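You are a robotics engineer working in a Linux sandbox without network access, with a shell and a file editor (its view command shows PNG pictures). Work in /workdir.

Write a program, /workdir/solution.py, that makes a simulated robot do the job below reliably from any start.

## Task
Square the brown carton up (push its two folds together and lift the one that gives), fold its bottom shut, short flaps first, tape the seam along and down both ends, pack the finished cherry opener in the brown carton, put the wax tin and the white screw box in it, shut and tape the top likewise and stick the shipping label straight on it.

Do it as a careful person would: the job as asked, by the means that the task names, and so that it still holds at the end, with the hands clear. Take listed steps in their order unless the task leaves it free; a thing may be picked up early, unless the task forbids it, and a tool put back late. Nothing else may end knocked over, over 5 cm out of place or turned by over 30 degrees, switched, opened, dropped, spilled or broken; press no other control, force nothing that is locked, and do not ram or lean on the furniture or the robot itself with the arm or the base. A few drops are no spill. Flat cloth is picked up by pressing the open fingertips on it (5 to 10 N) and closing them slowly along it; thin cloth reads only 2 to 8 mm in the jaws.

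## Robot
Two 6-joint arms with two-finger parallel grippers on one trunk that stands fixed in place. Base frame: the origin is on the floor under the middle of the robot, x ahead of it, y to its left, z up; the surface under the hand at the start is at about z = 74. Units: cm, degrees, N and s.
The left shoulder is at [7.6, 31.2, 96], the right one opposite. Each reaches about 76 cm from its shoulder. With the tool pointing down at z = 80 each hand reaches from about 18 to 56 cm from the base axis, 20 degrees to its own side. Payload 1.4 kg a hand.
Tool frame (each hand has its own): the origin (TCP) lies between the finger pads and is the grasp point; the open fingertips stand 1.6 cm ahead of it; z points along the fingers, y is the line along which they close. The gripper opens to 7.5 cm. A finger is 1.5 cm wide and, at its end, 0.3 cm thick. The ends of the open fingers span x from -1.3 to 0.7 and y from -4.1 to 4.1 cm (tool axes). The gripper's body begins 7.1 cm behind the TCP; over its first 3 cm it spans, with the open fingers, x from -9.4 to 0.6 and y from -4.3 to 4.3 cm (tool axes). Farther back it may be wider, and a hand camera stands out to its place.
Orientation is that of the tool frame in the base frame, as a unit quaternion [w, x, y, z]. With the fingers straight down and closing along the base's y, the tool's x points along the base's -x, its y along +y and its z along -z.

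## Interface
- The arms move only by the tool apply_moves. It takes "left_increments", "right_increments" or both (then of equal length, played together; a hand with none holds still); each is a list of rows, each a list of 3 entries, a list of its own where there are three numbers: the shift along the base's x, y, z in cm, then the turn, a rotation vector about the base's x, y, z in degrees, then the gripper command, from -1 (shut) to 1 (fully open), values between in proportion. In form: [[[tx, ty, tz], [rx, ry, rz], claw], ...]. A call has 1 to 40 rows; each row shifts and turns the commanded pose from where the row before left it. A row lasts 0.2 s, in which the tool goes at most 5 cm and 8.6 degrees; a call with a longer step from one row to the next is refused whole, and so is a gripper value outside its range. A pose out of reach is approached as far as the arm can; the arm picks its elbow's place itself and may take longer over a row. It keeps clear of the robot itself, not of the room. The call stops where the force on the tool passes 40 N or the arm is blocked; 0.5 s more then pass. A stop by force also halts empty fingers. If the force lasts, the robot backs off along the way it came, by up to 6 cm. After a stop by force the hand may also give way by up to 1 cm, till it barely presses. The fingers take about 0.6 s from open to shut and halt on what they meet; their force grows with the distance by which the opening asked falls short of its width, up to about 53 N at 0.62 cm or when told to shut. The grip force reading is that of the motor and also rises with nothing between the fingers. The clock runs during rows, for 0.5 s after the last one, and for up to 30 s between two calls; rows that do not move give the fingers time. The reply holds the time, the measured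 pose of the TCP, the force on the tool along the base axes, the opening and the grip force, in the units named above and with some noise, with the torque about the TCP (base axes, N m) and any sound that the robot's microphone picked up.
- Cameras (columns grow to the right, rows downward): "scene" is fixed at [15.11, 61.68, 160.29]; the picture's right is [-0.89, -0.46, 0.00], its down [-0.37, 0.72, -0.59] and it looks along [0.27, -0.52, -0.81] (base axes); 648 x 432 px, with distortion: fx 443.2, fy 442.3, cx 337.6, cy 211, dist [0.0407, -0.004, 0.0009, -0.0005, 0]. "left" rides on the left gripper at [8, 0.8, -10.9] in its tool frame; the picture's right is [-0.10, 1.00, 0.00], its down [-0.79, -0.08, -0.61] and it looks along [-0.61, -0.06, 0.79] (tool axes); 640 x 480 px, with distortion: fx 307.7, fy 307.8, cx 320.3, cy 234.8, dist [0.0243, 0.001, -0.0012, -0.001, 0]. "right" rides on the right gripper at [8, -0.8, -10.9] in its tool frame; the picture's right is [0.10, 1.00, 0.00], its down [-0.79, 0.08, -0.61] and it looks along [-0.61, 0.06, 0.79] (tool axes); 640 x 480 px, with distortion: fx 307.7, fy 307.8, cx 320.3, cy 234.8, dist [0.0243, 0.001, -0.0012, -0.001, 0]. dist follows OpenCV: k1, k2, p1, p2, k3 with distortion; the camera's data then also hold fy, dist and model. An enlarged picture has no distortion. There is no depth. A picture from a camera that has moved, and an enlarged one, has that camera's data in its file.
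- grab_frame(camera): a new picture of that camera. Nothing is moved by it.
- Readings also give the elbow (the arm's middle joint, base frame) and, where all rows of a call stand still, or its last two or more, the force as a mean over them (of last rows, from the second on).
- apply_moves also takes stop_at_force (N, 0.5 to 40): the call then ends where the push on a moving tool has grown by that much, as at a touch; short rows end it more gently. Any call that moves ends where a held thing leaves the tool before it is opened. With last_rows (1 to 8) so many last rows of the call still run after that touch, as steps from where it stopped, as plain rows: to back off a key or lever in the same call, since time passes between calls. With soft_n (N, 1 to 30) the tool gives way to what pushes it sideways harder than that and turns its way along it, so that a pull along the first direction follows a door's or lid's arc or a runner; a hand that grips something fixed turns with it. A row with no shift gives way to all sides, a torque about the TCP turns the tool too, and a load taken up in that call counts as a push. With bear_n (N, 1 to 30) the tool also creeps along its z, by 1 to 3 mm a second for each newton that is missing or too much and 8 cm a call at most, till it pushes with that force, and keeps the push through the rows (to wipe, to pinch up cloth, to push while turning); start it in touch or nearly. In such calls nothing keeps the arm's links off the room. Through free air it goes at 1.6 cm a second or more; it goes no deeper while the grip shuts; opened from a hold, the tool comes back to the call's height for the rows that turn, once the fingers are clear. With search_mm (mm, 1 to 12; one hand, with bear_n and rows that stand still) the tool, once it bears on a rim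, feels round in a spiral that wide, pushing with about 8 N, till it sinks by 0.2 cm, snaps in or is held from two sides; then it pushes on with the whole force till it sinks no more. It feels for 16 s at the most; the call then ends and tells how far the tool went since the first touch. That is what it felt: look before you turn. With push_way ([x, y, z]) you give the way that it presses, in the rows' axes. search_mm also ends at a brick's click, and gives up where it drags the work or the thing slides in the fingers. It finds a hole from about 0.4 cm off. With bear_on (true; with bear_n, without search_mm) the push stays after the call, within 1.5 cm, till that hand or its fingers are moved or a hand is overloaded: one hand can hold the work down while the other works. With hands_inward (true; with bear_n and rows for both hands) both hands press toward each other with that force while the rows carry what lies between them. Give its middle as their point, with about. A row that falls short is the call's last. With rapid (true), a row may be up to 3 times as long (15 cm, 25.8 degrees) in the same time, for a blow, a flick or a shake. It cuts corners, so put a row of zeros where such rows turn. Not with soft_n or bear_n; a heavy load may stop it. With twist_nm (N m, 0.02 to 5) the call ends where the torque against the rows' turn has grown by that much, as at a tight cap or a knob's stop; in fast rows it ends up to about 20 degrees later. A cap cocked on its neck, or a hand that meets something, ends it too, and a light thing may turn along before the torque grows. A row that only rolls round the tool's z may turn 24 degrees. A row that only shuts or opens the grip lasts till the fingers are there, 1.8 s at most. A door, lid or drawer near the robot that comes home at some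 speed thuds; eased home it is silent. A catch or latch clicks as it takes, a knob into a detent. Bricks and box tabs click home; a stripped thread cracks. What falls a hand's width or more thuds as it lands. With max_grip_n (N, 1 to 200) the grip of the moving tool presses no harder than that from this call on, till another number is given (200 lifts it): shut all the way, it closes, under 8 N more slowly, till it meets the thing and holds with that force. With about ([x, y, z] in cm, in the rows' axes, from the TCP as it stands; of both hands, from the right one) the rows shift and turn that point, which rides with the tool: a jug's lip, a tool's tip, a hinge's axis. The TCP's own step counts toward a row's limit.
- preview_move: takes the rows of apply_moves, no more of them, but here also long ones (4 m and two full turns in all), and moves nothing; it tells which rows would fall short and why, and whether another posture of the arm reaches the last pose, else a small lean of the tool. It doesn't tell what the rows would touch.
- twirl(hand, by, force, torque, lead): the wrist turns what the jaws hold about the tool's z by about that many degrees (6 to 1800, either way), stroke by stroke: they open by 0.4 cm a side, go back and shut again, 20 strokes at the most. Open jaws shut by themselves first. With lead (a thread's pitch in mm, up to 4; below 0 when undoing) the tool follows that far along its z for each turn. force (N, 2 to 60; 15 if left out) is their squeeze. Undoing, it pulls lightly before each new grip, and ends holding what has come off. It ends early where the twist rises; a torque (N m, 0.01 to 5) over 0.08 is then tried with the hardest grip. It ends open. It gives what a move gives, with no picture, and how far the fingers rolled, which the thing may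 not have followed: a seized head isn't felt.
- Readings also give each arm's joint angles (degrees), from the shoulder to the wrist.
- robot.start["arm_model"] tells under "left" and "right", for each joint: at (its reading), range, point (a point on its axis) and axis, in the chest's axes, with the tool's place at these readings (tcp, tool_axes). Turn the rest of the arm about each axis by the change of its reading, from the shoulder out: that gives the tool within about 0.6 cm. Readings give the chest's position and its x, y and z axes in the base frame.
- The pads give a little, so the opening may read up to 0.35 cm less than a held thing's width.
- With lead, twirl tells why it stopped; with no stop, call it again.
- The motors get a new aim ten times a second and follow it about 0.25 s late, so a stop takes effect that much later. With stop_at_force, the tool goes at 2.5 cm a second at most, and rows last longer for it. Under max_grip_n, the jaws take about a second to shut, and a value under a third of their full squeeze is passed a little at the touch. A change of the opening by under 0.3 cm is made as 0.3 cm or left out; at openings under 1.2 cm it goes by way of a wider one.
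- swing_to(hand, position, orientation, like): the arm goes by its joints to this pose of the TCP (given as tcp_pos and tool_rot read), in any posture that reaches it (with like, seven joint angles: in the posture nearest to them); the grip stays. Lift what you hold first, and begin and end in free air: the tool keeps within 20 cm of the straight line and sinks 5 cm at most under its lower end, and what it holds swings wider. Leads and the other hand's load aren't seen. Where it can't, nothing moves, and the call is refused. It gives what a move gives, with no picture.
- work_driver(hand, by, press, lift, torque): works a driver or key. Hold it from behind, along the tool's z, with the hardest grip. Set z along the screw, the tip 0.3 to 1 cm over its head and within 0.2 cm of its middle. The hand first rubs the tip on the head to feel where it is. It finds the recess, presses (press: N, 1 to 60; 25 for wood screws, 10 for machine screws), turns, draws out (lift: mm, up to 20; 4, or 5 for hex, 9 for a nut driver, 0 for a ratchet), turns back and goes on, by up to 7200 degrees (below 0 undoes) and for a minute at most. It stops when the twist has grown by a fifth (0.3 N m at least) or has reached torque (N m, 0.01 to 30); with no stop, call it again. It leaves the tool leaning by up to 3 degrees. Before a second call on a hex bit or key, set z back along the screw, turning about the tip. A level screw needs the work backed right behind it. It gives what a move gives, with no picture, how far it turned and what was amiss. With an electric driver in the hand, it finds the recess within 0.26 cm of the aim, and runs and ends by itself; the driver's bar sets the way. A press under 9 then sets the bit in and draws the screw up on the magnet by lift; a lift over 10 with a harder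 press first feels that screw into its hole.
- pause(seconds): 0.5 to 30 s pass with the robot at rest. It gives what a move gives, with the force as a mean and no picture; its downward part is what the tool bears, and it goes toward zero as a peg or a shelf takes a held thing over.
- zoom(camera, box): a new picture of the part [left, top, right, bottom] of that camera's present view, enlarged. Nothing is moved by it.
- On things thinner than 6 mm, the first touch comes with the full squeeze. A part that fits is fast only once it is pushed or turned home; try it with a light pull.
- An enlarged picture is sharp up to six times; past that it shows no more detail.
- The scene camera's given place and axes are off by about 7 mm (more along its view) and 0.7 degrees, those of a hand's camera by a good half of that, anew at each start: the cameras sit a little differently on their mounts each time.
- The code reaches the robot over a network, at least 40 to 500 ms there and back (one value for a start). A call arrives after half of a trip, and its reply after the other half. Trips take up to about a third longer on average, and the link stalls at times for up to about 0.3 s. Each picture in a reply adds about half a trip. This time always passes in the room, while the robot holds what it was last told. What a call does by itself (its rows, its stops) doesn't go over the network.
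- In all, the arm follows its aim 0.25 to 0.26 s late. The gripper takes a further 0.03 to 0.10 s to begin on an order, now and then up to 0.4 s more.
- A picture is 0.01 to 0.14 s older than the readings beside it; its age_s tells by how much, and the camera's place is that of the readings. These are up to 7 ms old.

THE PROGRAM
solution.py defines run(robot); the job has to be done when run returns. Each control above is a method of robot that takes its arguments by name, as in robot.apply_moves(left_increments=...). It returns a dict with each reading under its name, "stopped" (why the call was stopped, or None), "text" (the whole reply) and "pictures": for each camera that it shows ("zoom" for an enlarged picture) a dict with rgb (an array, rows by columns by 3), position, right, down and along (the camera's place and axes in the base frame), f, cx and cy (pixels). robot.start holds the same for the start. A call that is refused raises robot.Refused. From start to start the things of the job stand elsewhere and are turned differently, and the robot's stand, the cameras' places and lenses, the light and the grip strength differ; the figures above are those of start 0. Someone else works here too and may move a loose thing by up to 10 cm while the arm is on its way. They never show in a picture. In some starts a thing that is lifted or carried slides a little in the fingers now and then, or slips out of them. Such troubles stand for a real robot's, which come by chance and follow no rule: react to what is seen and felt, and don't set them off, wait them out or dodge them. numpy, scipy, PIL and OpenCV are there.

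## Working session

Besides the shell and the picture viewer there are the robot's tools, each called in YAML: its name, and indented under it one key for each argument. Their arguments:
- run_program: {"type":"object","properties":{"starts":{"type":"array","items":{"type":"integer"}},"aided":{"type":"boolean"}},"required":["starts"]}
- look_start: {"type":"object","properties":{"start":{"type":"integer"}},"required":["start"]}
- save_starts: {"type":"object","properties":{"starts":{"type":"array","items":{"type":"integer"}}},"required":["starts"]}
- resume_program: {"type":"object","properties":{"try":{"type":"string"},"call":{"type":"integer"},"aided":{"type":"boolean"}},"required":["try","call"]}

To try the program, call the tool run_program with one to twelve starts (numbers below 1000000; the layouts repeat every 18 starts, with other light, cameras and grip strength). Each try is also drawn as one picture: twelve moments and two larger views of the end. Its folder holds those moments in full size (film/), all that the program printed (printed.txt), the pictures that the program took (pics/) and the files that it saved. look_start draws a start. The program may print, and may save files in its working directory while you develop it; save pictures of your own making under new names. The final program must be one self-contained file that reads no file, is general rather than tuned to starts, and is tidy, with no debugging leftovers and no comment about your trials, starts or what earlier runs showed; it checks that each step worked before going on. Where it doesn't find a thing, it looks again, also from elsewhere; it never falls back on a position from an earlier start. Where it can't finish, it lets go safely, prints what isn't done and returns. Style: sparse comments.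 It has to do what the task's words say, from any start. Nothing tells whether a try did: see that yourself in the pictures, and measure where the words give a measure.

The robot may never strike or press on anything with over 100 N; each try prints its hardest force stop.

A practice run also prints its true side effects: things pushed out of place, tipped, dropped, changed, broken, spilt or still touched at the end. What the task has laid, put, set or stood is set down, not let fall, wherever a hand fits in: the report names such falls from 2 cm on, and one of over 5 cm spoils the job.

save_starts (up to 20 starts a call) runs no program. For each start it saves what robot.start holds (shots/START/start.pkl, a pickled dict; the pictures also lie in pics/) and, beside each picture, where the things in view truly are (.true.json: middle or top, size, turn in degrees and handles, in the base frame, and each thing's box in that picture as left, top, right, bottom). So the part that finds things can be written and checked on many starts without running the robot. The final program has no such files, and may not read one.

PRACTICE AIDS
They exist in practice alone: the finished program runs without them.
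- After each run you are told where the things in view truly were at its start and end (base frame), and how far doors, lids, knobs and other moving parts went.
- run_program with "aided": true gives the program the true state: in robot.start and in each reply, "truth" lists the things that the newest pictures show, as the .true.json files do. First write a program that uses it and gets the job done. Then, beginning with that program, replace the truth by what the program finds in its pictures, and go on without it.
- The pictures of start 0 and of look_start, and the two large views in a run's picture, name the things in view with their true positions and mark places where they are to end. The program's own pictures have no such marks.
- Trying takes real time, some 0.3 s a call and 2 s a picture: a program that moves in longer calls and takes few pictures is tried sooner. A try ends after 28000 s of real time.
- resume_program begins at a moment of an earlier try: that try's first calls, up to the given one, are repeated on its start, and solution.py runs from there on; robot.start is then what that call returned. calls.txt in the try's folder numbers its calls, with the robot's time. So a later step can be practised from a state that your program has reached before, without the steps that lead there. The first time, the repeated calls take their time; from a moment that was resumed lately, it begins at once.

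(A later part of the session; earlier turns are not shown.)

```bash
cd /workdir; cat src/10_geo.py src/20_arms.py
```

```text
"""Squares, packs, tapes and labels a carton. Units: cm, degrees, N. Poses are 4x4 matrices or stacks of them."""
import re
import time
from collections import namedtuple
from contextlib import suppress
from copy import copy
from functools import cache

import cv2
import numpy as np
from numpy.linalg import inv, norm
from scipy.spatial.transform import Rotation


class Trouble(Exception):
    """A step went wrong."""


class Slipped(Trouble):
    """A held thing left the fingers."""


# ---------------------------------------------------------------- geometry

EX, EY, EZ = np.eye(3)
HERE = np.eye(4)


def vec(*parts):
    return np.stack(np.broadcast_arrays(*parts), -1).astype(float)


def unit(v):
    return v / (norm(v, axis=-1, keepdims=True) + 1e-12)


def ramp(x, low, high):
    return np.clip((x - low) / (high - low), 0, 1)


def sincos(angle):
    return np.sin(np.radians(angle)), np.cos(np.radians(angle))


def grid(*ranges):
    return [a.ravel().astype(float) for a in np.meshgrid(*ranges, indexing="ij")]


def at(x=0, y=0, z=0):
    p = vec(x, y, z)
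    T = np.zeros(p.shape[:-1] + (4, 4)) + HERE
    T[..., :3, 3] = p
    return T


def turn_in_plane(i, j, angle):
    s, c = sincos(angle)
    T = np.zeros(np.shape(angle) + (4, 4)) + HERE
    T[..., i, i], T[..., j, j], T[..., j, i], T[..., i, j] = c, c, s, -s
    return T


def rx(angle):
    return turn_in_plane(1, 2, angle)


def ry(angle):
    return turn_in_plane(2, 0, angle)


def rz(angle):
    return turn_in_plane(0, 1, angle)


def turn(rotvec):
    T = np.zeros(np.shape(rotvec)[:-1] + (4, 4)) + HERE
    T[..., :3, :3] = Rotation.from_rotvec(np.radians(rotvec)).as_matrix()
    return T


def rotvec(T):
    return np.degrees(Rotation.from_matrix(T[..., :3, :3]).as_rotvec())


def pos(T):
    return T[..., :3, 3]


def yaw(T):
    return np.degrees(np.arctan2(-T[..., 0, 1], T[..., 1, 1]))


def along(T, vectors):
    return vectors @ np.swapaxes(T[..., :3, :3], -1, -2)


def apply(T, points):
    return along(T, points) + (pos(T) if np.ndim(points) == 1 else pos(T)[..., None, :])


def between(A, B, shares):
    T = turn(np.outer(shares, rotvec(B @ inv(A)))) @ A
    T[:, :3, 3] = pos(A) + np.outer(shares, pos(B) - pos(A))
    return T


Solid = namedtuple("Solid", "frame corners edges")


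def prism(outline, low, high, frame=HERE):
    n = len(outline)
    rims = [(k + i, k + (i + 1) % n) for k in (0, n) for i in range(n)]
    corners = np.array([[*p, z] for z in (low, high) for p in outline], float)
    return Solid(frame, corners, np.array(rims + [(i, i + n) for i in range(n)]))


def block(xs, ys, zs, frame=HERE):
    return prism([(xs[0], ys[0]), (xs[1], ys[0]), (xs[1], ys[1]), (xs[0], ys[1])], *zs, frame)


def drum(x, y, radius, low, high, sides=20):
    return prism(vec(*sincos(np.arange(sides) * 360 / sides)) * radius + (x, y), low, high)


def placed(T, solids):
    return [Solid(T @ s.frame, s.corners, s.edges) for s in solids]


def corners(solids):
    return np.vstack([apply(s.frame, s.corners) for s in solids])


def distance(points, solid):
    """Signed distance to the solid's bounding box."""
    low, high = solid.corners.min(0), solid.corners.max(0)
    d = np.abs((points - pos(solid.frame)) @ solid.frame[:3, :3] - (low + high) / 2) - (high - low) / 2
    deepest = np.maximum(np.maximum(d[..., 0], d[..., 1]), d[..., 2])
    return np.sqrt(np.maximum(d, 0) ** 2 @ np.ones(3)) + np.minimum(deepest, 0)


def behind(points, eye, solid):
    """Whether the solid's bounding box hides each point from the eye."""
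    points, eye = apply(inv(solid.frame), points), apply(inv(solid.frame), eye)
    cuts = np.array([(bound - points) / (eye - points + 1e-9) for bound in (solid.corners.min(0), solid.corners.max(0))])
    return np.maximum(cuts.min(0).max(-1), 0.02) < cuts.max(0).min(-1)


# ---------------------------------------------------------------- arms

JOINT_LOW = vec(-148, -88, 18, -88, -88, -118)
JOINT_HIGH = vec(148, 118, 175, 88, 88, 118)
JOINT_AXES = (2, 1, 1, 1, 2, 0)
JOINT_GIVE = np.degrees(1 / vec(80, 80, 80, 10, 10, 10))  # degrees per N m
UNREAD_GIVE = vec(0.1, 0.1, 0.1, 0.1, 0.1, 0.1)  # flex behind the motors, as a share of their own
MOST_SAG = 4.6
MOST_DROOP = 4.5  # a hand that ends a call much farther from its command, and reads little force, counts as blocked
OPEN = 7.5
DOWN = ry(180)
TIP = vec(-0.3, 0, 1.6)
BY_TIP = at(*-TIP)

# Balls (x, y, z, radius) that cover the links, by the link's number.
LINK_BALLS = {
    1: np.array([(0, 0, 0, 5), (0, 0, 7, 4.5), (0, 0, 13, 4.5), (0, 0, 20, 4.5), (0, 0, 26.4, 5)]),
    2: np.array([(4, 0, 5, 4.5), (10, 0, 6, 4), (15, 0, 6, 4), (20, 0, 6, 4)]),
    3: np.array([(0, 0, 0, 4.8), (4, 0, 3, 4.3), (7.4, 0, 6, 4.5)]),
}
BODY_BALLS = np.array([(-4.4, 0, -16.6, 4.5), (-4.4, 0, -12, 3.6), (-2, 2.3, -8.3, 2.8), (-2, -2.3, -8.3, 2.8), (-6.8, 2.3, -8.3, 2.8),
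                       (-6.8, -2.3, -8.3, 2.8), (8.3, 0, -12, 2.2), (5, 0, -12.7, 1.5), (2.2, 0, -12.7, 1.5)])
FINGER_BALLS = np.array([(0.3, 0.1, 1.2, 0.4), (-0.9, 0.1, 1.2, 0.4), (0, 0.2, -0.6, 0.7), (-1.6, 0.2, -0.8, 0.7),
                         (-0.5, 0.7, -2.6, 1.2), (-2.8, 0.7, -3, 1.2), (-1, 1.2, -5, 1.7), (-4.8, 1.2, -5.4, 1.7),
                         (-8, 1.4, -6.8, 1.7)])
UPPER_ARM, FOREARM_END, CAMERA_BALL, BARE_ARM = 5, 12, 18, 39

Load = namedtuple("Load", "name pose weight centre balls")


def hand_balls(width):
    return np.vstack([BODY_BALLS] + [(FINGER_BALLS + (0, width / 2, 0, 0)) * (1, s, 1, 1) for s in (1, -1)])


def links(side, q):
    """The frames of the six links and of the tool."""
    q = np.moveaxis(q, -1, 0)
    frames = [at(6, 30 * side, 96) @ rz(q[0])]
    for step in (at(2) @ ry(q[1]), at(z=26.4) @ ry(q[2] - 90), at(24.5, 0, 6) @ ry(q[3]),
                 at(7.4) @ rz(q[4]), rx(q[5]), ry(90) @ at(4.4, 0, 16.63)):
        frames.append(frames[-1] @ step)
    return frames


def joints(side, T):
    """Joint angles for a tool pose, and how much farther the arm could stretch."""
    wrist = apply(T, vec(-4.4, 0, -16.63)) - vec(6, 30 * side, 96)
    swing = np.arctan2(wrist[..., 1], wrist[..., 0])
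    M = rz(-np.degrees(swing)) @ T @ ry(-90)
    pitch = np.arctan2(-M[..., 2, 0], M[..., 0, 0])
    out = norm(wrist[..., :2], axis=-1) - 2 - 7.4 * np.cos(pitch)
    up = wrist[..., 2] + 7.4 * np.sin(pitch)
    a, b, d = 26.4, np.hypot(24.5, 6), np.hypot(out, up)
    shoulder = np.arctan2(out, up) - np.arccos(np.clip((a * a + d * d - b * b) / (2 * a * d), -1, 1))
    elbow = np.pi - np.arccos(np.clip((a * a + b * b - d * d) / (2 * a * b), -1, 1)) + np.arctan2(6, 24.5)
    return np.degrees(vec(swing, shoulder, elbow, pitch - shoulder - elbow + np.pi / 2,
                          np.arcsin(np.clip(M[..., 1, 0], -1, 1)), np.arctan2(-M[..., 1, 2], M[..., 1, 1]))), a + b - d


class Arm:
    """One arm. Poses and angles are the true ones: the readings corrected by the calibration."""

    def __init__(self, name, reply):
        self.name, self.side = name, 1 if name == "left" else -1
        self.offset, self.base = np.zeros(6), HERE
        self.trim, self.width, self.load, self.idle = np.zeros(6), OPEN, None, False
        self.sent = None
        self.read(reply)
        self.relax()

    def read(self, reply):
        w, *xyz = reply[self.name + "_tool_rot"]
        self.read_pose = at(*reply[self.name + "_tcp_pos"])
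        self.read_pose[:3, :3] = Rotation.from_quat([*xyz, w]).as_matrix()
        self.opening = reply[self.name + "_opening"]
        motors = joints(self.side, self.read_pose)[0]
        if self.sent is None:
            self.sent = links(self.side, motors + (self.opening > 1.4) * self.carrying(motors) * JOINT_GIVE)[-1]
        self.lag = joints(self.side, self.sent)[0] - motors
        self.raw = motors - UNREAD_GIVE * self.lag

    def relax(self):
        self.goal, self.push, self.point = self.pose, np.zeros(3), TIP

    @property
    def q(self):
        return self.raw + self.offset

    @property
    def pose(self):
        return self.tool(self.q)

    def tool(self, q):
        return self.base @ links(self.side, q)[-1]

    def solve(self, T, push=0 * EZ, point=TIP):
        """Joint angles for a pose and their margin to the limits, below 0 if it is out of reach."""
        q, spare = joints(self.side, inv(self.base) @ T)
        motors = np.array([q - self.offset, self.motors(q, push, point)])
        return q, np.minimum(np.minimum(motors - JOINT_LOW, JOINT_HIGH - motors).min((0, -1)), 6 * spare)

    def levers(self, q, point):
        """Joint torques per newton at a point of the tool."""
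        frames = links(self.side, q)
        p = apply(frames[-1], point)
        return np.stack([np.cross(F[..., :3, k], p - pos(F)) / 100 for F, k in zip(frames, JOINT_AXES)], -2)

    def carrying(self, q):
        if not self.load:
            return 0
        return self.levers(q, apply(self.load.pose, self.load.centre))[..., 2] * self.load.weight

    def motors(self, q, push, point):
        """The angles to ask for, so that the soft joints stand at q while the hand pushes."""
        torque = (self.levers(q, point) * push[..., None, :]).sum(-1) if push.any() else 0
        return q - self.offset + (torque + self.carrying(q)) * JOINT_GIVE * (1 + UNREAD_GIVE)

    def sag(self, q):
        return norm(pos(self.tool(q + self.carrying(q) * JOINT_GIVE) - self.tool(q)), axis=-1) if self.load else 0

    def command(self, q, push):
        return links(self.side, np.clip(self.motors(q, push, self.point) + self.trim, JOINT_LOW + 0.5, JOINT_HIGH - 0.5))[-1]

    def eased(self, q):
        """The command to end a call on, with a light push let off as far as MOST_SAG needs."""
        commands = self.command(q + np.zeros((11, 1)), np.outer(np.linspace(1, 0, 11), self.push))
        far = norm(pos(commands - links(self.side, q - self.offset)[-1]), axis=1) > MOST_SAG - 0.7
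        return commands[far[:-1].sum() * (norm(self.push) < 12)]

    def closing(self, command):
        """A call's last commands: a hand that droops ends with a short lift, which the joints' friction shows as force."""
        q = joints(self.side, command)[0]
        droop = pos(command - self.tool(2 * q + self.offset - self.motors(q + self.offset, self.push, self.point)))
        return at(z=vec(-1, -1, -1, 0.3) * (norm(droop) > MOST_DROOP and droop[2] > 2)) @ command

    def only_droops(self, aim, stop):
        """Whether the robot called this arm blocked just because its load holds the hand so far below its aim."""
        miss = pos(aim - self.read_pose)
        return self.load and f"({self.name} hand): the arm was blocked" in stop and norm(miss[:2]) < 4.5 and miss[2] < 12

    def felt(self):
        """The push that the joints' lag shows."""
        weight = 1 / vec(0.5, 0.8, 0.8, 0.08, 0.08, 0.08)
        torque = self.lag / JOINT_GIVE - self.carrying(self.q)
        return np.linalg.lstsq(self.levers(self.q, self.point) * weight[:, None], torque * weight, rcond=None)[0]

    def balls(self, q, width=None):
        frames = links(self.side, q)
        parts = [*LINK_BALLS.items(), (6, hand_balls(self.width if width is None else width))]
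        if self.load:
            parts.append((6, np.c_[apply(self.load.pose, self.load.balls[:, :3]), self.load.balls[:, 3]]))
        centres = np.concatenate([apply(frames[k], b[:, :3]) for k, b in parts], -2) + pos(self.base)
        return centres, np.concatenate([b[:, 3] for _, b in parts])

    def aimed_balls(self, poses, push):
        """Where a pushing arm is told to be, which is what the robot keeps clear of itself."""
        return self.balls(self.motors(self.solve(poses)[0], push, TIP) + self.offset, 0)

    def way(self, poses, push=(0, 0, 0), point=None):
        """A straight way through poses, pushing at a point of the tool."""
        poses = np.reshape(poses, (-1, 4, 4))
        push = np.reshape(push, (-1, 3))
        count = max(len(poses), len(push))
        return self, poses * np.ones((count, 1, 1)), push * np.ones((count, 1)), self.point if point is None else point


def ball_gap(a, radii_a, b, radii_b):
    squares = (a ** 2).sum(-1)[..., None] + (b ** 2).sum(-1)[..., None, :] - 2 * a @ np.swapaxes(b, -1, -2)
    return (np.sqrt(np.abs(squares)) - radii_a[:, None] - radii_b).min((-1, -2))


def merit_of(rating):
    return np.minimum(rating, 4 * rating - 1)


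PLATFORM = block((-12, 16), (-40.5, 40.5), (81, 89))
MAST_RADIUS = 4


class Motion:
    """Moves the arms round whatever self.room holds."""

    def __init__(self, robot):
        self.robot = robot
        self.arms = self.left, self.right = Arm("left", robot.start), Arm("right", robot.start)
        self.room = {}
        self.heard = ""
        self.failures = 0
        self.random = np.random.RandomState(0)

    @property
    def daring(self):
        """How far a plan may cut into the margins of the arms' models."""
        return 0.2 + 0.05 * self.failures

    def other(self, arm):
        return self.right if arm is self.left else self.left

    def take(self, reply, may_droop=False):
        """Read a reply; raise if the call ended early."""
        short = re.findall(r"(left|right) hand out of reach", reply["text"])
        self.heard += " " + str(reply.get("heard", ""))
        aims = {arm: arm.sent for arm in self.arms}
        for arm in self.arms:
            if reply["stopped"] or arm.name in short:
                arm.sent = None
            arm.read(reply)
        if may_droop and any(arm.only_droops(aim, reply["stopped"] or "") for arm, aim in aims.items()):
            for arm, aim in aims.items():
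                self.anchor(arm, aim)
        elif reply["stopped"] or short:
            for arm in self.arms:
                arm.relax()
            why = reply["stopped"] or "a pose was out of reach"
            raise (Slipped if "left the tool" in why else Trouble)(why)

    def pause(self, seconds):
        self.take(self.robot.pause(seconds=seconds))

    def anchor(self, arm, aim):
        """Set the commanded pose anew, since a stop leaves it only roughly known."""
        with suppress(self.robot.Refused):
            reply = self.robot.swing_to(hand=arm.name, position=pos(aim).tolist(),
                                        orientation=np.roll(Rotation.from_matrix(aim[:3, :3]).as_quat(), 1).tolist())
            arm.sent = aim
            self.take(reply)

    def send(self, commands, lead=4.9, batch=35, **options):
        """Play each arm's commanded poses together, in rows no longer than the robot takes."""
        paths = {arm: np.concatenate([[arm.sent], poses]) for arm, poses in commands.items()}
        parts = np.max([np.maximum(norm(np.diff(pos(P), axis=0), axis=1) / 4.9, norm(rotvec(P[1:] @ inv(P[:-1])), axis=1) / 8.5)
                        for P in paths.values()], 0)
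        parts = np.r_[parts[0] * max(4.9 / lead, 1), parts[1:]].astype(int) + 1
        paths = {arm: np.concatenate([P[:1]] + [between(A, B, np.arange(1, n + 1) / n) for A, B, n in zip(P, P[1:], parts)])
                 for arm, P in paths.items()}
        laden = any(arm.load and arm.load.weight > 2 for arm in paths)
        for first in range(0, parts.sum(), batch):
            rows, asked = {}, {}
            for arm, P in paths.items():
                P = P[first:first + batch + 1]
                P = asked[arm] = np.array([*[arm.sent] * bool(first), *P, *arm.closing(P[-1])]) if laden else P
                steps = zip(np.diff(pos(P), axis=0).tolist(), rotvec(P[1:] @ inv(P[:-1])).tolist())
                rows[arm.name + "_increments"] = [[*step, float(2 * arm.width / OPEN - 1)] for step in steps]
            reply = self.robot.apply_moves(**rows, **options)
            played = max(map(int, re.findall(r"hand out of reach.*?row (\d+)", reply["text"])), default=-1)
            for arm, P in asked.items():
                arm.sent = P[played]
            self.take(reply, laden)

    def move(self, *ways, step=2.0, spin=6.0, **options):
        """Follow straight ways with one hand, or with both in step."""
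        count = max(len(w[1]) for w in ways)
        stations = np.arange(count + 1)
        paths = [(arm, np.concatenate([[arm.goal], P])[np.minimum(stations, len(P))],
                  np.vstack([arm.push, F])[np.minimum(stations, len(P))], point) for arm, P, F, point in ways]
        parts = np.max([np.max([norm(np.diff(apply(P, point), axis=0), axis=1) / step, norm(np.diff(F, axis=0), axis=1) / (3 * step),
                                norm(rotvec(P[1:] @ inv(P[:-1])), axis=1) / spin], 0) for _, P, F, point in paths], 0).astype(int) + 1
        shares = [np.arange(1, n + 1) / n for n in parts]
        commands = {}
        for arm, P, F, point in paths:
            q, margin = arm.solve(np.concatenate([between(A, B, s) for A, B, s in zip(P, P[1:], shares)]))
            if margin.min() < -6:
                raise Trouble(f"the {arm.name} hand cannot reach its way")
            arm.point = point
            commands[arm] = arm.command(q, np.vstack([a + np.outer(s, b - a) for a, b, s in zip(F, F[1:], shares)]))
        for arm, P, F, _ in paths:
            arm.goal, arm.push = P[-1], F[-1]
        if any(arm.push.any() for arm in commands):
            commands = {arm: np.array([*P, P[-1], arm.eased(arm.solve(arm.goal)[0])]) for arm, P in commands.items()}
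        self.send(commands, 1.5 * step, **options)

    def shift(self, arm, by, **options):
        self.move(arm.way(at(*by) @ arm.goal), **options)

    def settle(self, *arms, within=0.25):
        """Trim away what friction leaves between the hands and their goals."""
        for _ in range(3):
            misses = {arm: norm(apply(arm.pose - arm.goal, arm.point)) for arm in arms}
            late = [arm for arm in arms if misses[arm] > within]
            if not late:
                return
            for arm in late:
                if misses[arm] > 1 and norm(arm.felt() - arm.push) > 11:
                    raise Trouble(f"the {arm.name} hand meets something")
                arm.trim = arm.trim + 0.7 * np.clip(arm.solve(arm.goal)[0] - arm.q, -1.5, 1.5)
            self.move(*[arm.way(arm.goal, arm.push) for arm in late])

    def grip(self, arm, width, force=None):
        arm.width = width
        self.move(arm.way(arm.goal, arm.push), **({"max_grip_n": force} if force else {}))

    def clearance(self, arm, q, skip=(), width=None, touch=()):
        """The least gap between the arm at q and all else; its fingertips and load may touch the things named."""
        centres, radii = arm.balls(q, arm.opening if width is None and arm.load else width)
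        wrist = centres[..., FOREARM_END, 1::-1] - (30 * arm.side, 6)  # the arm whirls round if this nears the shoulder's axis
        gaps = [(norm(centres[..., :2], axis=-1) - radii - MAST_RADIUS).min(-1), (wrist * vec(*sincos(q[..., 0]))).sum(-1) - 3,
                (distance(centres, PLATFORM) - radii)[..., UPPER_ARM:].min(-1), distance(centres[..., CAMERA_BALL, :], PLATFORM) - 3.8,
                ball_gap(centres[..., FOREARM_END:, :], radii[FOREARM_END:], centres[..., :UPPER_ARM, :], radii[:UPPER_ARM])]
        other = self.other(arm)
        if "arms" not in skip:
            gaps.append(ball_gap(centres, radii, *other.balls(other.q, other.opening)))
        spared = np.where((radii < 1) | (np.arange(len(radii)) >= BARE_ARM), -99, radii)
        gaps += [(distance(centres, solid) - (spared if name in touch else radii)).min(-1)
                 for name, solids in self.room.items() if name not in skip for solid in solids]
        return np.min(gaps, 0)

    def rate(self, arm, poses, room=2.5, push=0 * EZ, point=TIP, **how):
        """How comfortably the arm stands at each pose: 1 at best, below 0 where it cannot."""
        q, margin = arm.solve(poses, push, point)
        rating = np.asarray(np.minimum(margin / 12, np.minimum(MOST_SAG - arm.sag(q), 1)))
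        near = rating > -0.3 - self.daring
        rating[near] = np.minimum(rating[near], self.clearance(arm, q[near], **how) / room)
        return rating

    def best(self, arm, ways, cost=0, **how):
        """The best of several ways, each a stack of poses: its rating and its number."""
        rating = self.rate(arm, ways, **how).reshape(len(ways), -1).min(1)
        k = np.argmax(merit_of(rating) - cost - (rating < -self.daring))
        return rating[k], k

    def choose(self, arm, ways, cost=0, **how):
        rating, k = self.best(arm, ways, cost, **how)
        if rating < -self.daring:
            raise Trouble(f"the {arm.name} hand has no room to work")
        return k

    def route(self, arm, goal, room=2.7):
        """Joint angles to pass on the way to a goal, found by growing a tree from each end."""
        width = arm.opening if arm.load else max(arm.width, arm.opening)
        ends = np.array([arm.solve(arm.goal)[0], goal])
        tight = self.clearance(arm, ends, width=width) - 0.3
        pace = vec(1, 1, 1, 0.7, 0.6, 0.5)

        def free(a, b):
            """For stacks of joint-space lines, the share of each that is free."""
            count = int(norm((b - a) * pace, axis=-1).max() / 3.5) + 2
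            q = a[:, None] + (b - a)[:, None] * np.linspace(0, 1, count + 1)[1:, None]
            need = np.minimum((tight + 0.06 * norm((q[..., None, :] - ends) * pace, axis=-1)).min(-1), room)
            return np.cumprod(self.clearance(arm, q, width=width) >= need, 1).mean(1)

        if free(ends[:1], ends[1:])[0] == 1:
            return ends
        trees = [[[ends[0]]], [[ends[1]]]]
        for attempt in range(30):
            grown, facing = trees[attempt % 2], trees[1 - attempt % 2]
            aims = ends[0] + np.outer(self.random.rand(30), ends[1] - ends[0])
            aims[:8] = grown[0][0]
            aims[:16] = arm.solve(at(*(7 * self.random.randn(16, 3) + 8 * EZ).T) @ arm.tool(aims[:16]))[0]
            aims[16:] += self.random.randn(14, 6) * (14 + attempt) / pace
            aims, room = np.clip(aims, JOINT_LOW + vec(8, 8, 25, 8, 8, 8), JOINT_HIGH - 8), 0.95 * room

            def nearest(tree, targets):
                tips = np.array([path[-1] for path in tree])
                k = norm((tips - targets[:, None]) * pace, axis=2).argmin(1)
                return [tree[i] for i in k], tips[k]

            stems, tips = nearest(grown, aims)
            shares = free(tips, aims)
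            tips = tips + (aims - tips) * shares[:, None]
            new = [stem + [tip] for stem, tip in zip(stems, tips)]
            grown += [path for path, share in zip(new, shares) if share > 0]
            rests, meets = nearest(facing, tips)
            paths = [np.array(a + b[::-1]) for a, b, share in zip(new, rests, free(tips, meets)) if share == 1]
            if paths:
                path = min(paths, key=lambda p: norm(np.diff(p, axis=0) * pace, axis=1).sum())
                return path[::-1] if attempt % 2 else path
        raise Trouble(f"the {arm.name} arm finds no free way")

    def travel(self, arm, way, width=None):
        """Go through free air to a pose, or to the start of a way; the other arm makes room for all of it if it is idle."""
        way = np.reshape(way, (-1, 4, 4))
        goals, margins = arm.solve(way)
        if margins[0] < -3:
            raise Trouble(f"the {arm.name} hand cannot reach its goal")
        other = self.other(arm)
        if ball_gap(*arm.balls(goals, width), *other.balls(other.q)).min() < 3 and other.idle:
            self.rest(other)
        arm.width, arm.idle = arm.width if width is None else width, False
        path = self.route(arm, goals[0])
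        q = np.vstack([np.linspace(a, b, 60) for a, b in zip(path, path[1:])])
        P = arm.tool(q)
        rows = np.maximum(norm(np.diff(pos(P), axis=0), axis=1) / 4.5, norm(rotvec(P[1:] @ inv(P[:-1])), axis=1) / 7.8)
        rows = np.r_[0, np.cumsum(np.maximum(rows, np.abs(np.diff(q, axis=0)).max(1) / 9))]
        marks = np.r_[np.linspace(0, max(rows[-1] - 0.4, 0), int(rows[-1]) + 2)[1:], rows[-1]]
        q = vec(*[np.interp(marks, rows, angles) for angles in q.T])
        arm.goal, arm.push, arm.point, arm.trim = way[0], np.zeros(3), TIP, np.zeros(6)
        self.send({arm: arm.command(q, np.zeros(3))})

    def rest(self, arm):
        """Draw the arm up and aside."""
        self.travel(arm, arm.tool(vec(5 + 5 * arm.side, -25, 95, 55, 0, 0)))
```

```bash
cd /workdir; cat src/30_vision.py src/40_things.py
```

```text
# ---------------------------------------------------------------- pictures

def hand_solids(opening):
    finger = np.array([(0.7, 0, 1.6), (-1.3, 0, 1.6), (-1.3, 0.4, 1.6), (0.7, 0.4, 1.6), (0.8, 0, -7.1),
                       (-9.4, 0, -7.1), (0.8, 2.8, -6.5), (0.8, 2.6, -4.5), (-4, 3, -5)]) + (0, opening / 2, 0)
    return [block((-9.5, 1.5), (-5.75, 5.75), (-14.7, -6.9))] + [Solid(HERE, finger * (1, s, 1), None) for s in (1, -1)]


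class View:
    """An undistorted picture with the pose of its camera."""

    def __init__(self, picture, cast=(0, 0)):
        self.f, self.mid, self.cast = picture["f"], vec(picture["cx"], picture["cy"]), cast
        ideal = np.array([[self.f, 0, self.mid[0]], [0, self.f, self.mid[1]], [0, 0, 1]])
        lens = ideal.copy()
        lens[1, 1] = picture.get("fy", self.f)
        height, width = picture["rgb"].shape[:2]
        u, v = cv2.initUndistortRectifyMap(lens, np.array(picture.get("dist", [0.0] * 5)), None, ideal, (width, height), cv2.CV_32F)
        rgb = cv2.remap(np.ascontiguousarray(picture["rgb"]), u, v, cv2.INTER_LINEAR, borderMode=cv2.BORDER_REPLICATE)
        self.rgb = cv2.GaussianBlur(rgb, (0, 0), 0.8)
        self.size = vec(width, height)
        self.hidden = self.rim = (u < 0) | (v < 0) | (u > width - 1) | (v > height - 1)
        ahead = unit(vec(*picture["along"]))
        down = unit(np.cross(ahead, picture["right"]))
        self.pose = at(*picture["position"])
        self.pose[:3, :3] = vec(np.cross(down, ahead), down, ahead)

    def tones(self):
        """Log ratios of red to green and of green to blue, and brightness."""
        r, g, b = cv2.split(np.log(self.rgb + np.float32(6)))
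        return r - g - np.float32(self.cast[0]), g - b - np.float32(self.cast[1]), np.exp(np.maximum(np.maximum(r, g), b)) - 6

    def edges(self):
        light = np.log(self.rgb[..., 0] + np.float32(20))
        return ramp(cv2.morphologyEx(light, cv2.MORPH_GRADIENT, np.ones((5, 5))), 0.12, 0.24)

    def project(self, points):
        d = (points - pos(self.pose)) @ self.pose[:3, :3]
        return self.mid + self.f * d[..., :2] / np.maximum(d[..., 2:], 1e-3)

    def sees(self, points):
        return sample(self.hidden, self.project(points), 1.0) == 0

    def ray(self, uv):
        xy = (uv - self.mid) / self.f
        return along(self.pose, vec(xy[..., 0], xy[..., 1], 1))

    def paint(self, solids, grow=0):
        mask = np.zeros(self.rim.shape, np.uint8)
        for solid in solids:
            points = corners([solid])
            depth = (points - pos(self.pose)) @ self.pose[:3, 2] - 1
            ahead, behind = points[depth > 0], points[depth <= 0]
            if len(ahead):
                share = depth[depth > 0][:, None] / (depth[depth > 0][:, None] - depth[depth <= 0])
                cuts = ahead[:, None] + (behind - ahead[:, None]) * share[..., None]
                uv = self.project(np.vstack([ahead, cuts.reshape(-1, 3)]))
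                cv2.fillConvexPoly(mask, cv2.convexHull(np.round(uv * 8).astype(np.int32)), 1, shift=3)
        return (cv2.dilate(mask, np.ones((2 * grow + 1,) * 2, np.uint8)) if grow else mask) > 0

    def paint_balls(self, centres, radii):
        mask = np.zeros(self.rim.shape, np.uint8)
        depths = (centres - pos(self.pose)) @ self.pose[:3, 2]
        for uv, radius, depth in zip(self.project(centres), radii, depths):
            if depth > radius:
                cv2.circle(mask, (int(uv[0]), int(uv[1])), int(self.f * radius / depth) + 4, 1, -1)
        return mask > 0


def sample(image, uv, outside=0.0):
    places = np.clip(uv, -9, 9999).astype(np.float32).reshape(-1, uv.shape[-2], 2)
    got = cv2.remap(np.asarray(image, np.float32), places, None, cv2.INTER_LINEAR, borderValue=outside)
    return got.reshape(uv.shape[:-1] + image.shape[2:])


def shown(views, colour, points):
    """For each point, how well the views that see it agree with a colour, and how many do see it."""
    total, count = 0, 0
    for view in views:
        seen = view.sees(points)
        total, count = total + seen * sample(colour(*view.tones()), view.project(points)), count + seen
    return total / np.maximum(count, 1), count


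def outline(view, solids, pitch=6):
    """Points on the solids' common silhouette, as corner pairs and shares between them, with outward normals."""
    points = corners(solids)
    firsts = np.cumsum([0] + [len(s.corners) for s in solids])
    edges = np.vstack([s.edges + k for s, k in zip(solids, firsts)])
    span = norm(np.diff(view.project(points)[edges], axis=1)[:, 0], axis=1)
    count = np.clip(np.round(span / pitch), span > 2.5, 80).astype(int)
    pairs = np.repeat(edges, count, axis=0)
    share = np.concatenate([(np.arange(n) + 0.5) / max(n, 1) for n in count])[:, None]
    a, b = points[pairs[:, 0]], points[pairs[:, 1]]
    marks = a + (b - a) * share
    uv = view.project(marks)
    normal = unit((view.project(marks + (b - a) * 1e-3) - uv)[:, ::-1] * (1, -1))
    if not len(uv):
        return pairs, share, normal
    one, other = sample(view.paint(solids), np.array([uv + 1.5 * normal, uv - 1.5 * normal]))
    keep = (np.abs(one - other) > 0.7) & ((marks - pos(view.pose)) @ view.pose[:3, 2] > 3)
    keep &= np.all((uv > 6) & (uv < view.size - 7), axis=1)
    return pairs[keep], share[keep], (normal * np.sign(other - one)[:, None])[keep]


def find_edges(view, score, uv, normal, reach):
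    """How far along each normal the thing ends in the picture, whether it does, and whether that could be seen."""
    steps = np.arange(-reach - 4, reach + 5)
    lines = uv[:, None] + normal[:, None] * steps[:, None]
    inside, hidden = sample(score, lines) / 255, sample(view.hidden, lines, 1.0) > 0
    k = np.arange(4, len(steps) - 4)
    drop = (inside[:, k - 2] + inside[:, k - 3] - inside[:, k + 2] - inside[:, k + 3]) / 2
    drop[hidden[:, k - 4] | hidden[:, k] | hidden[:, k + 4]] = 0
    change = norm(np.gradient(sample(view.rgb, lines), axis=1), axis=2)
    sharp = change[:, k] / (change[:, k] + 15)
    best = np.argmax((drop > 0.4) * (drop + sharp) * (1 - 0.35 * np.abs(steps[k]) / reach), axis=1)
    rows = np.arange(len(uv))
    near = k[best][:, None] + np.arange(-2, 3)
    weight = change[rows[:, None], near] ** 2 + 1e-6
    return (steps[near] * weight).sum(1) / weight.sum(1), drop[rows, best] > 0.4, ~hidden[:, reach:reach + 9].any(1)


def fit(views, model, guess, spread, reaches=(24, 14, 8, 4, 3), start=None):
    """Fit a model's silhouettes to pictures; model(x) gives solids by their colour and may move the cameras.

    Returns the parameters and the share of the visible outline that matches."""
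    guess, spread = np.array(guess, float), np.array(spread, float)
    x = np.array(guess if start is None else start, float)
    free = np.flatnonzero(spread)
    scores = [(view, colour, (255 * colour(*view.tones())).astype(np.uint8)) for view in views for colour in model(x)]

    def seen(x):
        points = {colour: corners(solids) for colour, solids in model(x).items()}
        return [view.project(points[colour][pairs[:, 0]] * (1 - share) + points[colour][pairs[:, 1]] * share)
                for (view, colour, _), (pairs, share, _) in zip(scores, marks)]

    def across(x):
        return np.concatenate([(uv * mark[2]).sum(1) for uv, mark in zip(seen(x), marks)])

    for reach in reaches:
        parts = model(x)
        marks = [outline(view, parts[colour]) for view, colour, _ in scores]
        found = [find_edges(view, score, uv, mark[2], reach)
                 for (view, _, score), uv, mark in zip(scores, seen(x), marks) if len(uv)]
        if not found:
            return x, 0.0
        gap, good, clear = (np.concatenate(part) for part in zip(*found))
        now = across(x)
        slope = np.column_stack([across(x + np.eye(len(x))[i] * spread[i] * 0.01) - now for i in free]) * 100
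        step = np.zeros(len(free))
        for scale in (reach, reach / 2, reach / 4, reach / 4):
            weight = good / (1 + ((gap - slope @ step) / scale) ** 2) / (2 + reach / 2) ** 2
            step = np.linalg.solve(slope.T @ (slope * weight[:, None]) + np.eye(len(free)),
                                   slope.T @ (weight * gap) - (x - guess)[free] / spread[free])
        x[free] += step * spread[free]
    size = norm(np.ptp(corners(sum(model(x).values(), [])), axis=0))
    return x, np.sum(good & (np.abs(gap - slope @ step) < 0.7 * reach)) / max(clear.sum(), 2 * size)


def search(views, colour, solids, height, xs, ys, yaws, taken=(), count=3, cell=0.5):
    """The likeliest places (x, y, yaw) of a shape whose section at this height has a colour."""
    X, Y = np.meshgrid(np.arange(*xs, cell), np.arange(*ys, cell))
    score, seen = shown(views, colour, vec(X, Y, height))
    for solid in taken:
        score[distance(vec(X, Y, np.c_[[0.5, 3]][..., None] + TABLE), solid).min(0) < 0.7] = 0
    plan = ((score - 0.4) * (seen > 0)).astype(np.float32)
    half = int(norm(corners(solids)[:, :2], axis=1).max() / cell) + 5
    matches = []
    for angle in yaws:
        shape = np.zeros((2 * half + 1,) * 2, np.float32)
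        for solid in placed(rz(angle), solids):
            cv2.fillConvexPoly(shape, cv2.convexHull(np.round(corners([solid])[:, :2] / cell + half).astype(np.int32)), 1)
        ring = cv2.dilate(shape, np.ones((9, 9), np.uint8)) - cv2.dilate(shape, np.ones((3, 3), np.uint8))
        matches.append(cv2.filter2D(plan, -1, shape / shape.sum() - 0.7 * ring / ring.sum(), borderType=cv2.BORDER_CONSTANT))
    best, angles = np.max(matches, 0), np.argmax(matches, 0)
    places = []
    for _ in range(count):
        k = best.argmax()
        places.append(vec(X.flat[k], Y.flat[k], yaws[angles.flat[k]]))
        best[np.hypot(X - X.flat[k], Y - Y.flat[k]) < 4] = -9
    return places


# ---------------------------------------------------------------- things

TABLE, TABLE_HALF = 74.0, vec(31.5, 47.3)
TABLE_TOP = block((-90, 150), (-150, 150), (0, TABLE))


def brown(red, yellow, bright):
    return ramp(red + yellow, 0.2, 0.36) * ramp(red, 0.0, 0.08) * ramp(bright, 25, 45)


def cherry(red, yellow, bright):
    return ramp(red, 0.24, 0.32) * ramp(red - 0.7 * yellow, 0, 0.06)


def green(red, yellow, bright):
    return ramp(-red, 0.03, 0.09) * ramp(yellow - red, 0.08, 0.16) * ramp(yellow, -0.08, 0)


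def blue(red, yellow, bright):
    return ramp(-red - yellow, 0.25, 0.5) * ramp(-yellow, 0.05, 0.2)


def orange(red, yellow, bright):
    return ramp(yellow, 0.38, 0.5) * ramp(red, 0.16, 0.24)


def lemon(red, yellow, bright):
    return ramp(yellow - 2 * np.abs(red), 0.05, 0.25) * ramp(yellow, 0.25, 0.45)


def lemon_or_glare(red, yellow, bright):
    return np.maximum(lemon(red, yellow, bright), ramp(bright, 205, 235) * ramp(-red, -0.12, -0.06))


def white(red, yellow, bright):
    return ramp(-np.abs(red) - np.abs(yellow), -0.24, -0.14) * ramp(bright, 105, 165)


def white_or_blue(red, yellow, bright):
    return (1 - green(red, yellow, bright)) * ramp(-red - yellow, -0.25, -0.12) * ramp(bright + 60 * np.minimum(yellow, 0), 55, 85)


def on_table(x):
    return at(x[0], x[1], TABLE) @ rz(x[2])


BOARD, FLAT = 0.36, 2
LONG, WIDE, HIGH, FLAP = 30.0, 16.4, 12.1, 8.3
LYING = WIDE / 2 + BOARD


def carton_solids(shear=90, bottom=(0, 0, 0, 0), top=(0, 0, 0, 0)):
    """The carton about its middle, front wall toward -z, bottom toward -x. Flap angles: front, left, back, right."""
    wall, solids = at(0, (WIDE * sincos(shear)[1] - LONG) / 2, -WIDE / 2), []
    for i, (length, bend) in enumerate(((LONG, 180 - shear), (WIDE, shear)) * 2):
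        half = HIGH / 2 - BOARD * (i % 2)
        solids.append(block((-HIGH / 2, HIGH / 2), (-0.1, length + 0.1), (-BOARD, 0), wall))
        for end, angles in ((-1, bottom), (1, top)):
            solids.append(block((0, end * FLAP), (0.15, length - 0.15), (-BOARD / 2, BOARD / 2),
                                wall @ at(end * half, 0, -BOARD / 2) @ ry(-end * angles[i])))
        wall = wall @ at(y=length) @ rx(bend)
    return solids


# The gun lying on its side plate: the roller stands on the origin, the handle points toward -x.
GUN_RISE, HANDLE_Y, GUN_MIDDLE = 2.9, 3.45, vec(-14.1, 5.1, 0)
HANDLE = prism([(HANDLE_Y + y, GUN_RISE + z) for s in (1, -1) for y, z in s * vec([1.1, 0.7, -0.7, -1.1], [1.45, 1.85, 1.85, 1.45])],
               -29.4, -16.8, rz(90) @ rx(90))
ROLL, HUB, ROLLER = drum(-10.6, 5.95, 5.4, 0.5, 5.3), drum(-10.6, 5.95, 3.4, 5.3, 5.4), drum(0, 0, 1.2, 0.5, 5.3, 10)
CREST = prism([p[:2] for p in ROLL.corners[:20] if p[1] > 7.5], 0.5, 5.3)  # what the plate leaves in sight of the roll
LEADER = prism([(-6.3, 9.1), (-6.4, 9), (-1.1, -0.5), (-1, -0.4)], 0.5, 5.3)
# A dropped gun may point either way, and rest on its plate, its roller, its open side or its roll.
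GUN_LAYS = [at(-23.1, HANDLE_Y, rise) @ rz(spin) @ ry(-pitch) @ rx(roll) @ at(23.1, -HANDLE_Y, -GUN_RISE)
            for roll, pitch, rise in ((0, 0, GUN_RISE), (90, 7, 1.9), (180, 0, 2.7), (270, 21, 3.3)) for spin in (0, 180)]

OPENER_SIDE = np.array([(-13.9, 3), (-13, 5.5), (-11, 6.6), (-8, 7.25), (-5, 7), (-2, 6.3), (1, 5.1), (3.5, 3.9),
                        (5.3, 2.55), (10, 2.45), (11.5, 3.3), (13, 3.1), (13.8, 2)])
OPENER = [prism(np.vstack([part, part[::-1] * (1, -1)]), 0, 1.9) for part in (OPENER_SIDE[:9], OPENER_SIDE[8:10], OPENER_SIDE[9:])]
BRACKET = block((-6, -1), (-6.6, 6.6), (0, 4.1))
TIN_HIGH = 2.2
TIN, BOX = drum(0, 0, 2.5, 0, TIN_HIGH), block((-2.75, 2.75), (-2, 2), (0, 2))
LABEL_RISE = 7.5
LABEL = block((-5.7, 5.7), (-3.8, 3.8), (LABEL_RISE, LABEL_RISE + 0.02))

# looks: solids by colour; mark: what is searched for first, and at which height; bulk: what the arms keep off.
Kind = namedtuple("Kind", "looks mark yaws bulk")
KINDS = {
    "table": Kind({green: [block(*np.outer(TABLE_HALF, (-1, 1)), (-0.02, 0))]}, None, [0],
                  [block((-150, 60), (-90, -47.3), (-60, 150)), block((32, 60), (-90, 90), (-60, 150)),
                   block((-14, 60), (47.3, 120), (-60, 16.5)), block((12, 60), (49, 120), (0, 34))]),
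    "leaflet": Kind({white: [block((0, 0.3), (-21, 21), (0, 29.7), ry(27))]}, (white, [block((0, 2.5), (-21, 21), (0, 1))], 0),
                    np.arange(-24, 25, 3), [block((0, 12), (-21, 21), (0, 29.7), ry(27))]),
    "gun": Kind({blue: [HANDLE, HUB], orange: [ROLL]}, (blue, [HANDLE, HUB], 4.8), np.arange(0, 360, 5),
                [HANDLE, block((-6, 1.2), (-1.2, 4), (0, 5.8))]
                + [block((-5, 5), (-2.7, 2.7), (0, 5.4), at(-10.6, 5.95) @ rz(angle)) for angle in (0, 60, 120)]),
    "opener": Kind({brown: OPENER}, None, np.arange(0, 360, 6), OPENER + [BRACKET]),
    "tin": Kind({lemon: [TIN]}, None, [0], [TIN]),
    "label": Kind({white: [LABEL]}, None, np.arange(-60, 61, 6), [LABEL]),
    "box": Kind({white_or_blue: [BOX]}, (white_or_blue, [BOX], 1), np.arange(0, 180, 15), [BOX]),
}
FEEDER = block((-3.3, 8.5), (-6, 6), (0, LABEL_RISE))


def looks(name, pose):
    parts = KINDS[name].looks
    if name == "gun" and pose[2, 2] < 0.9:
        parts = {blue: [HANDLE], orange: [CREST if pose[2, 2] < -0.7 else ROLL]}
    return {colour: placed(pose, solids) for colour, solids in parts.items()}
```

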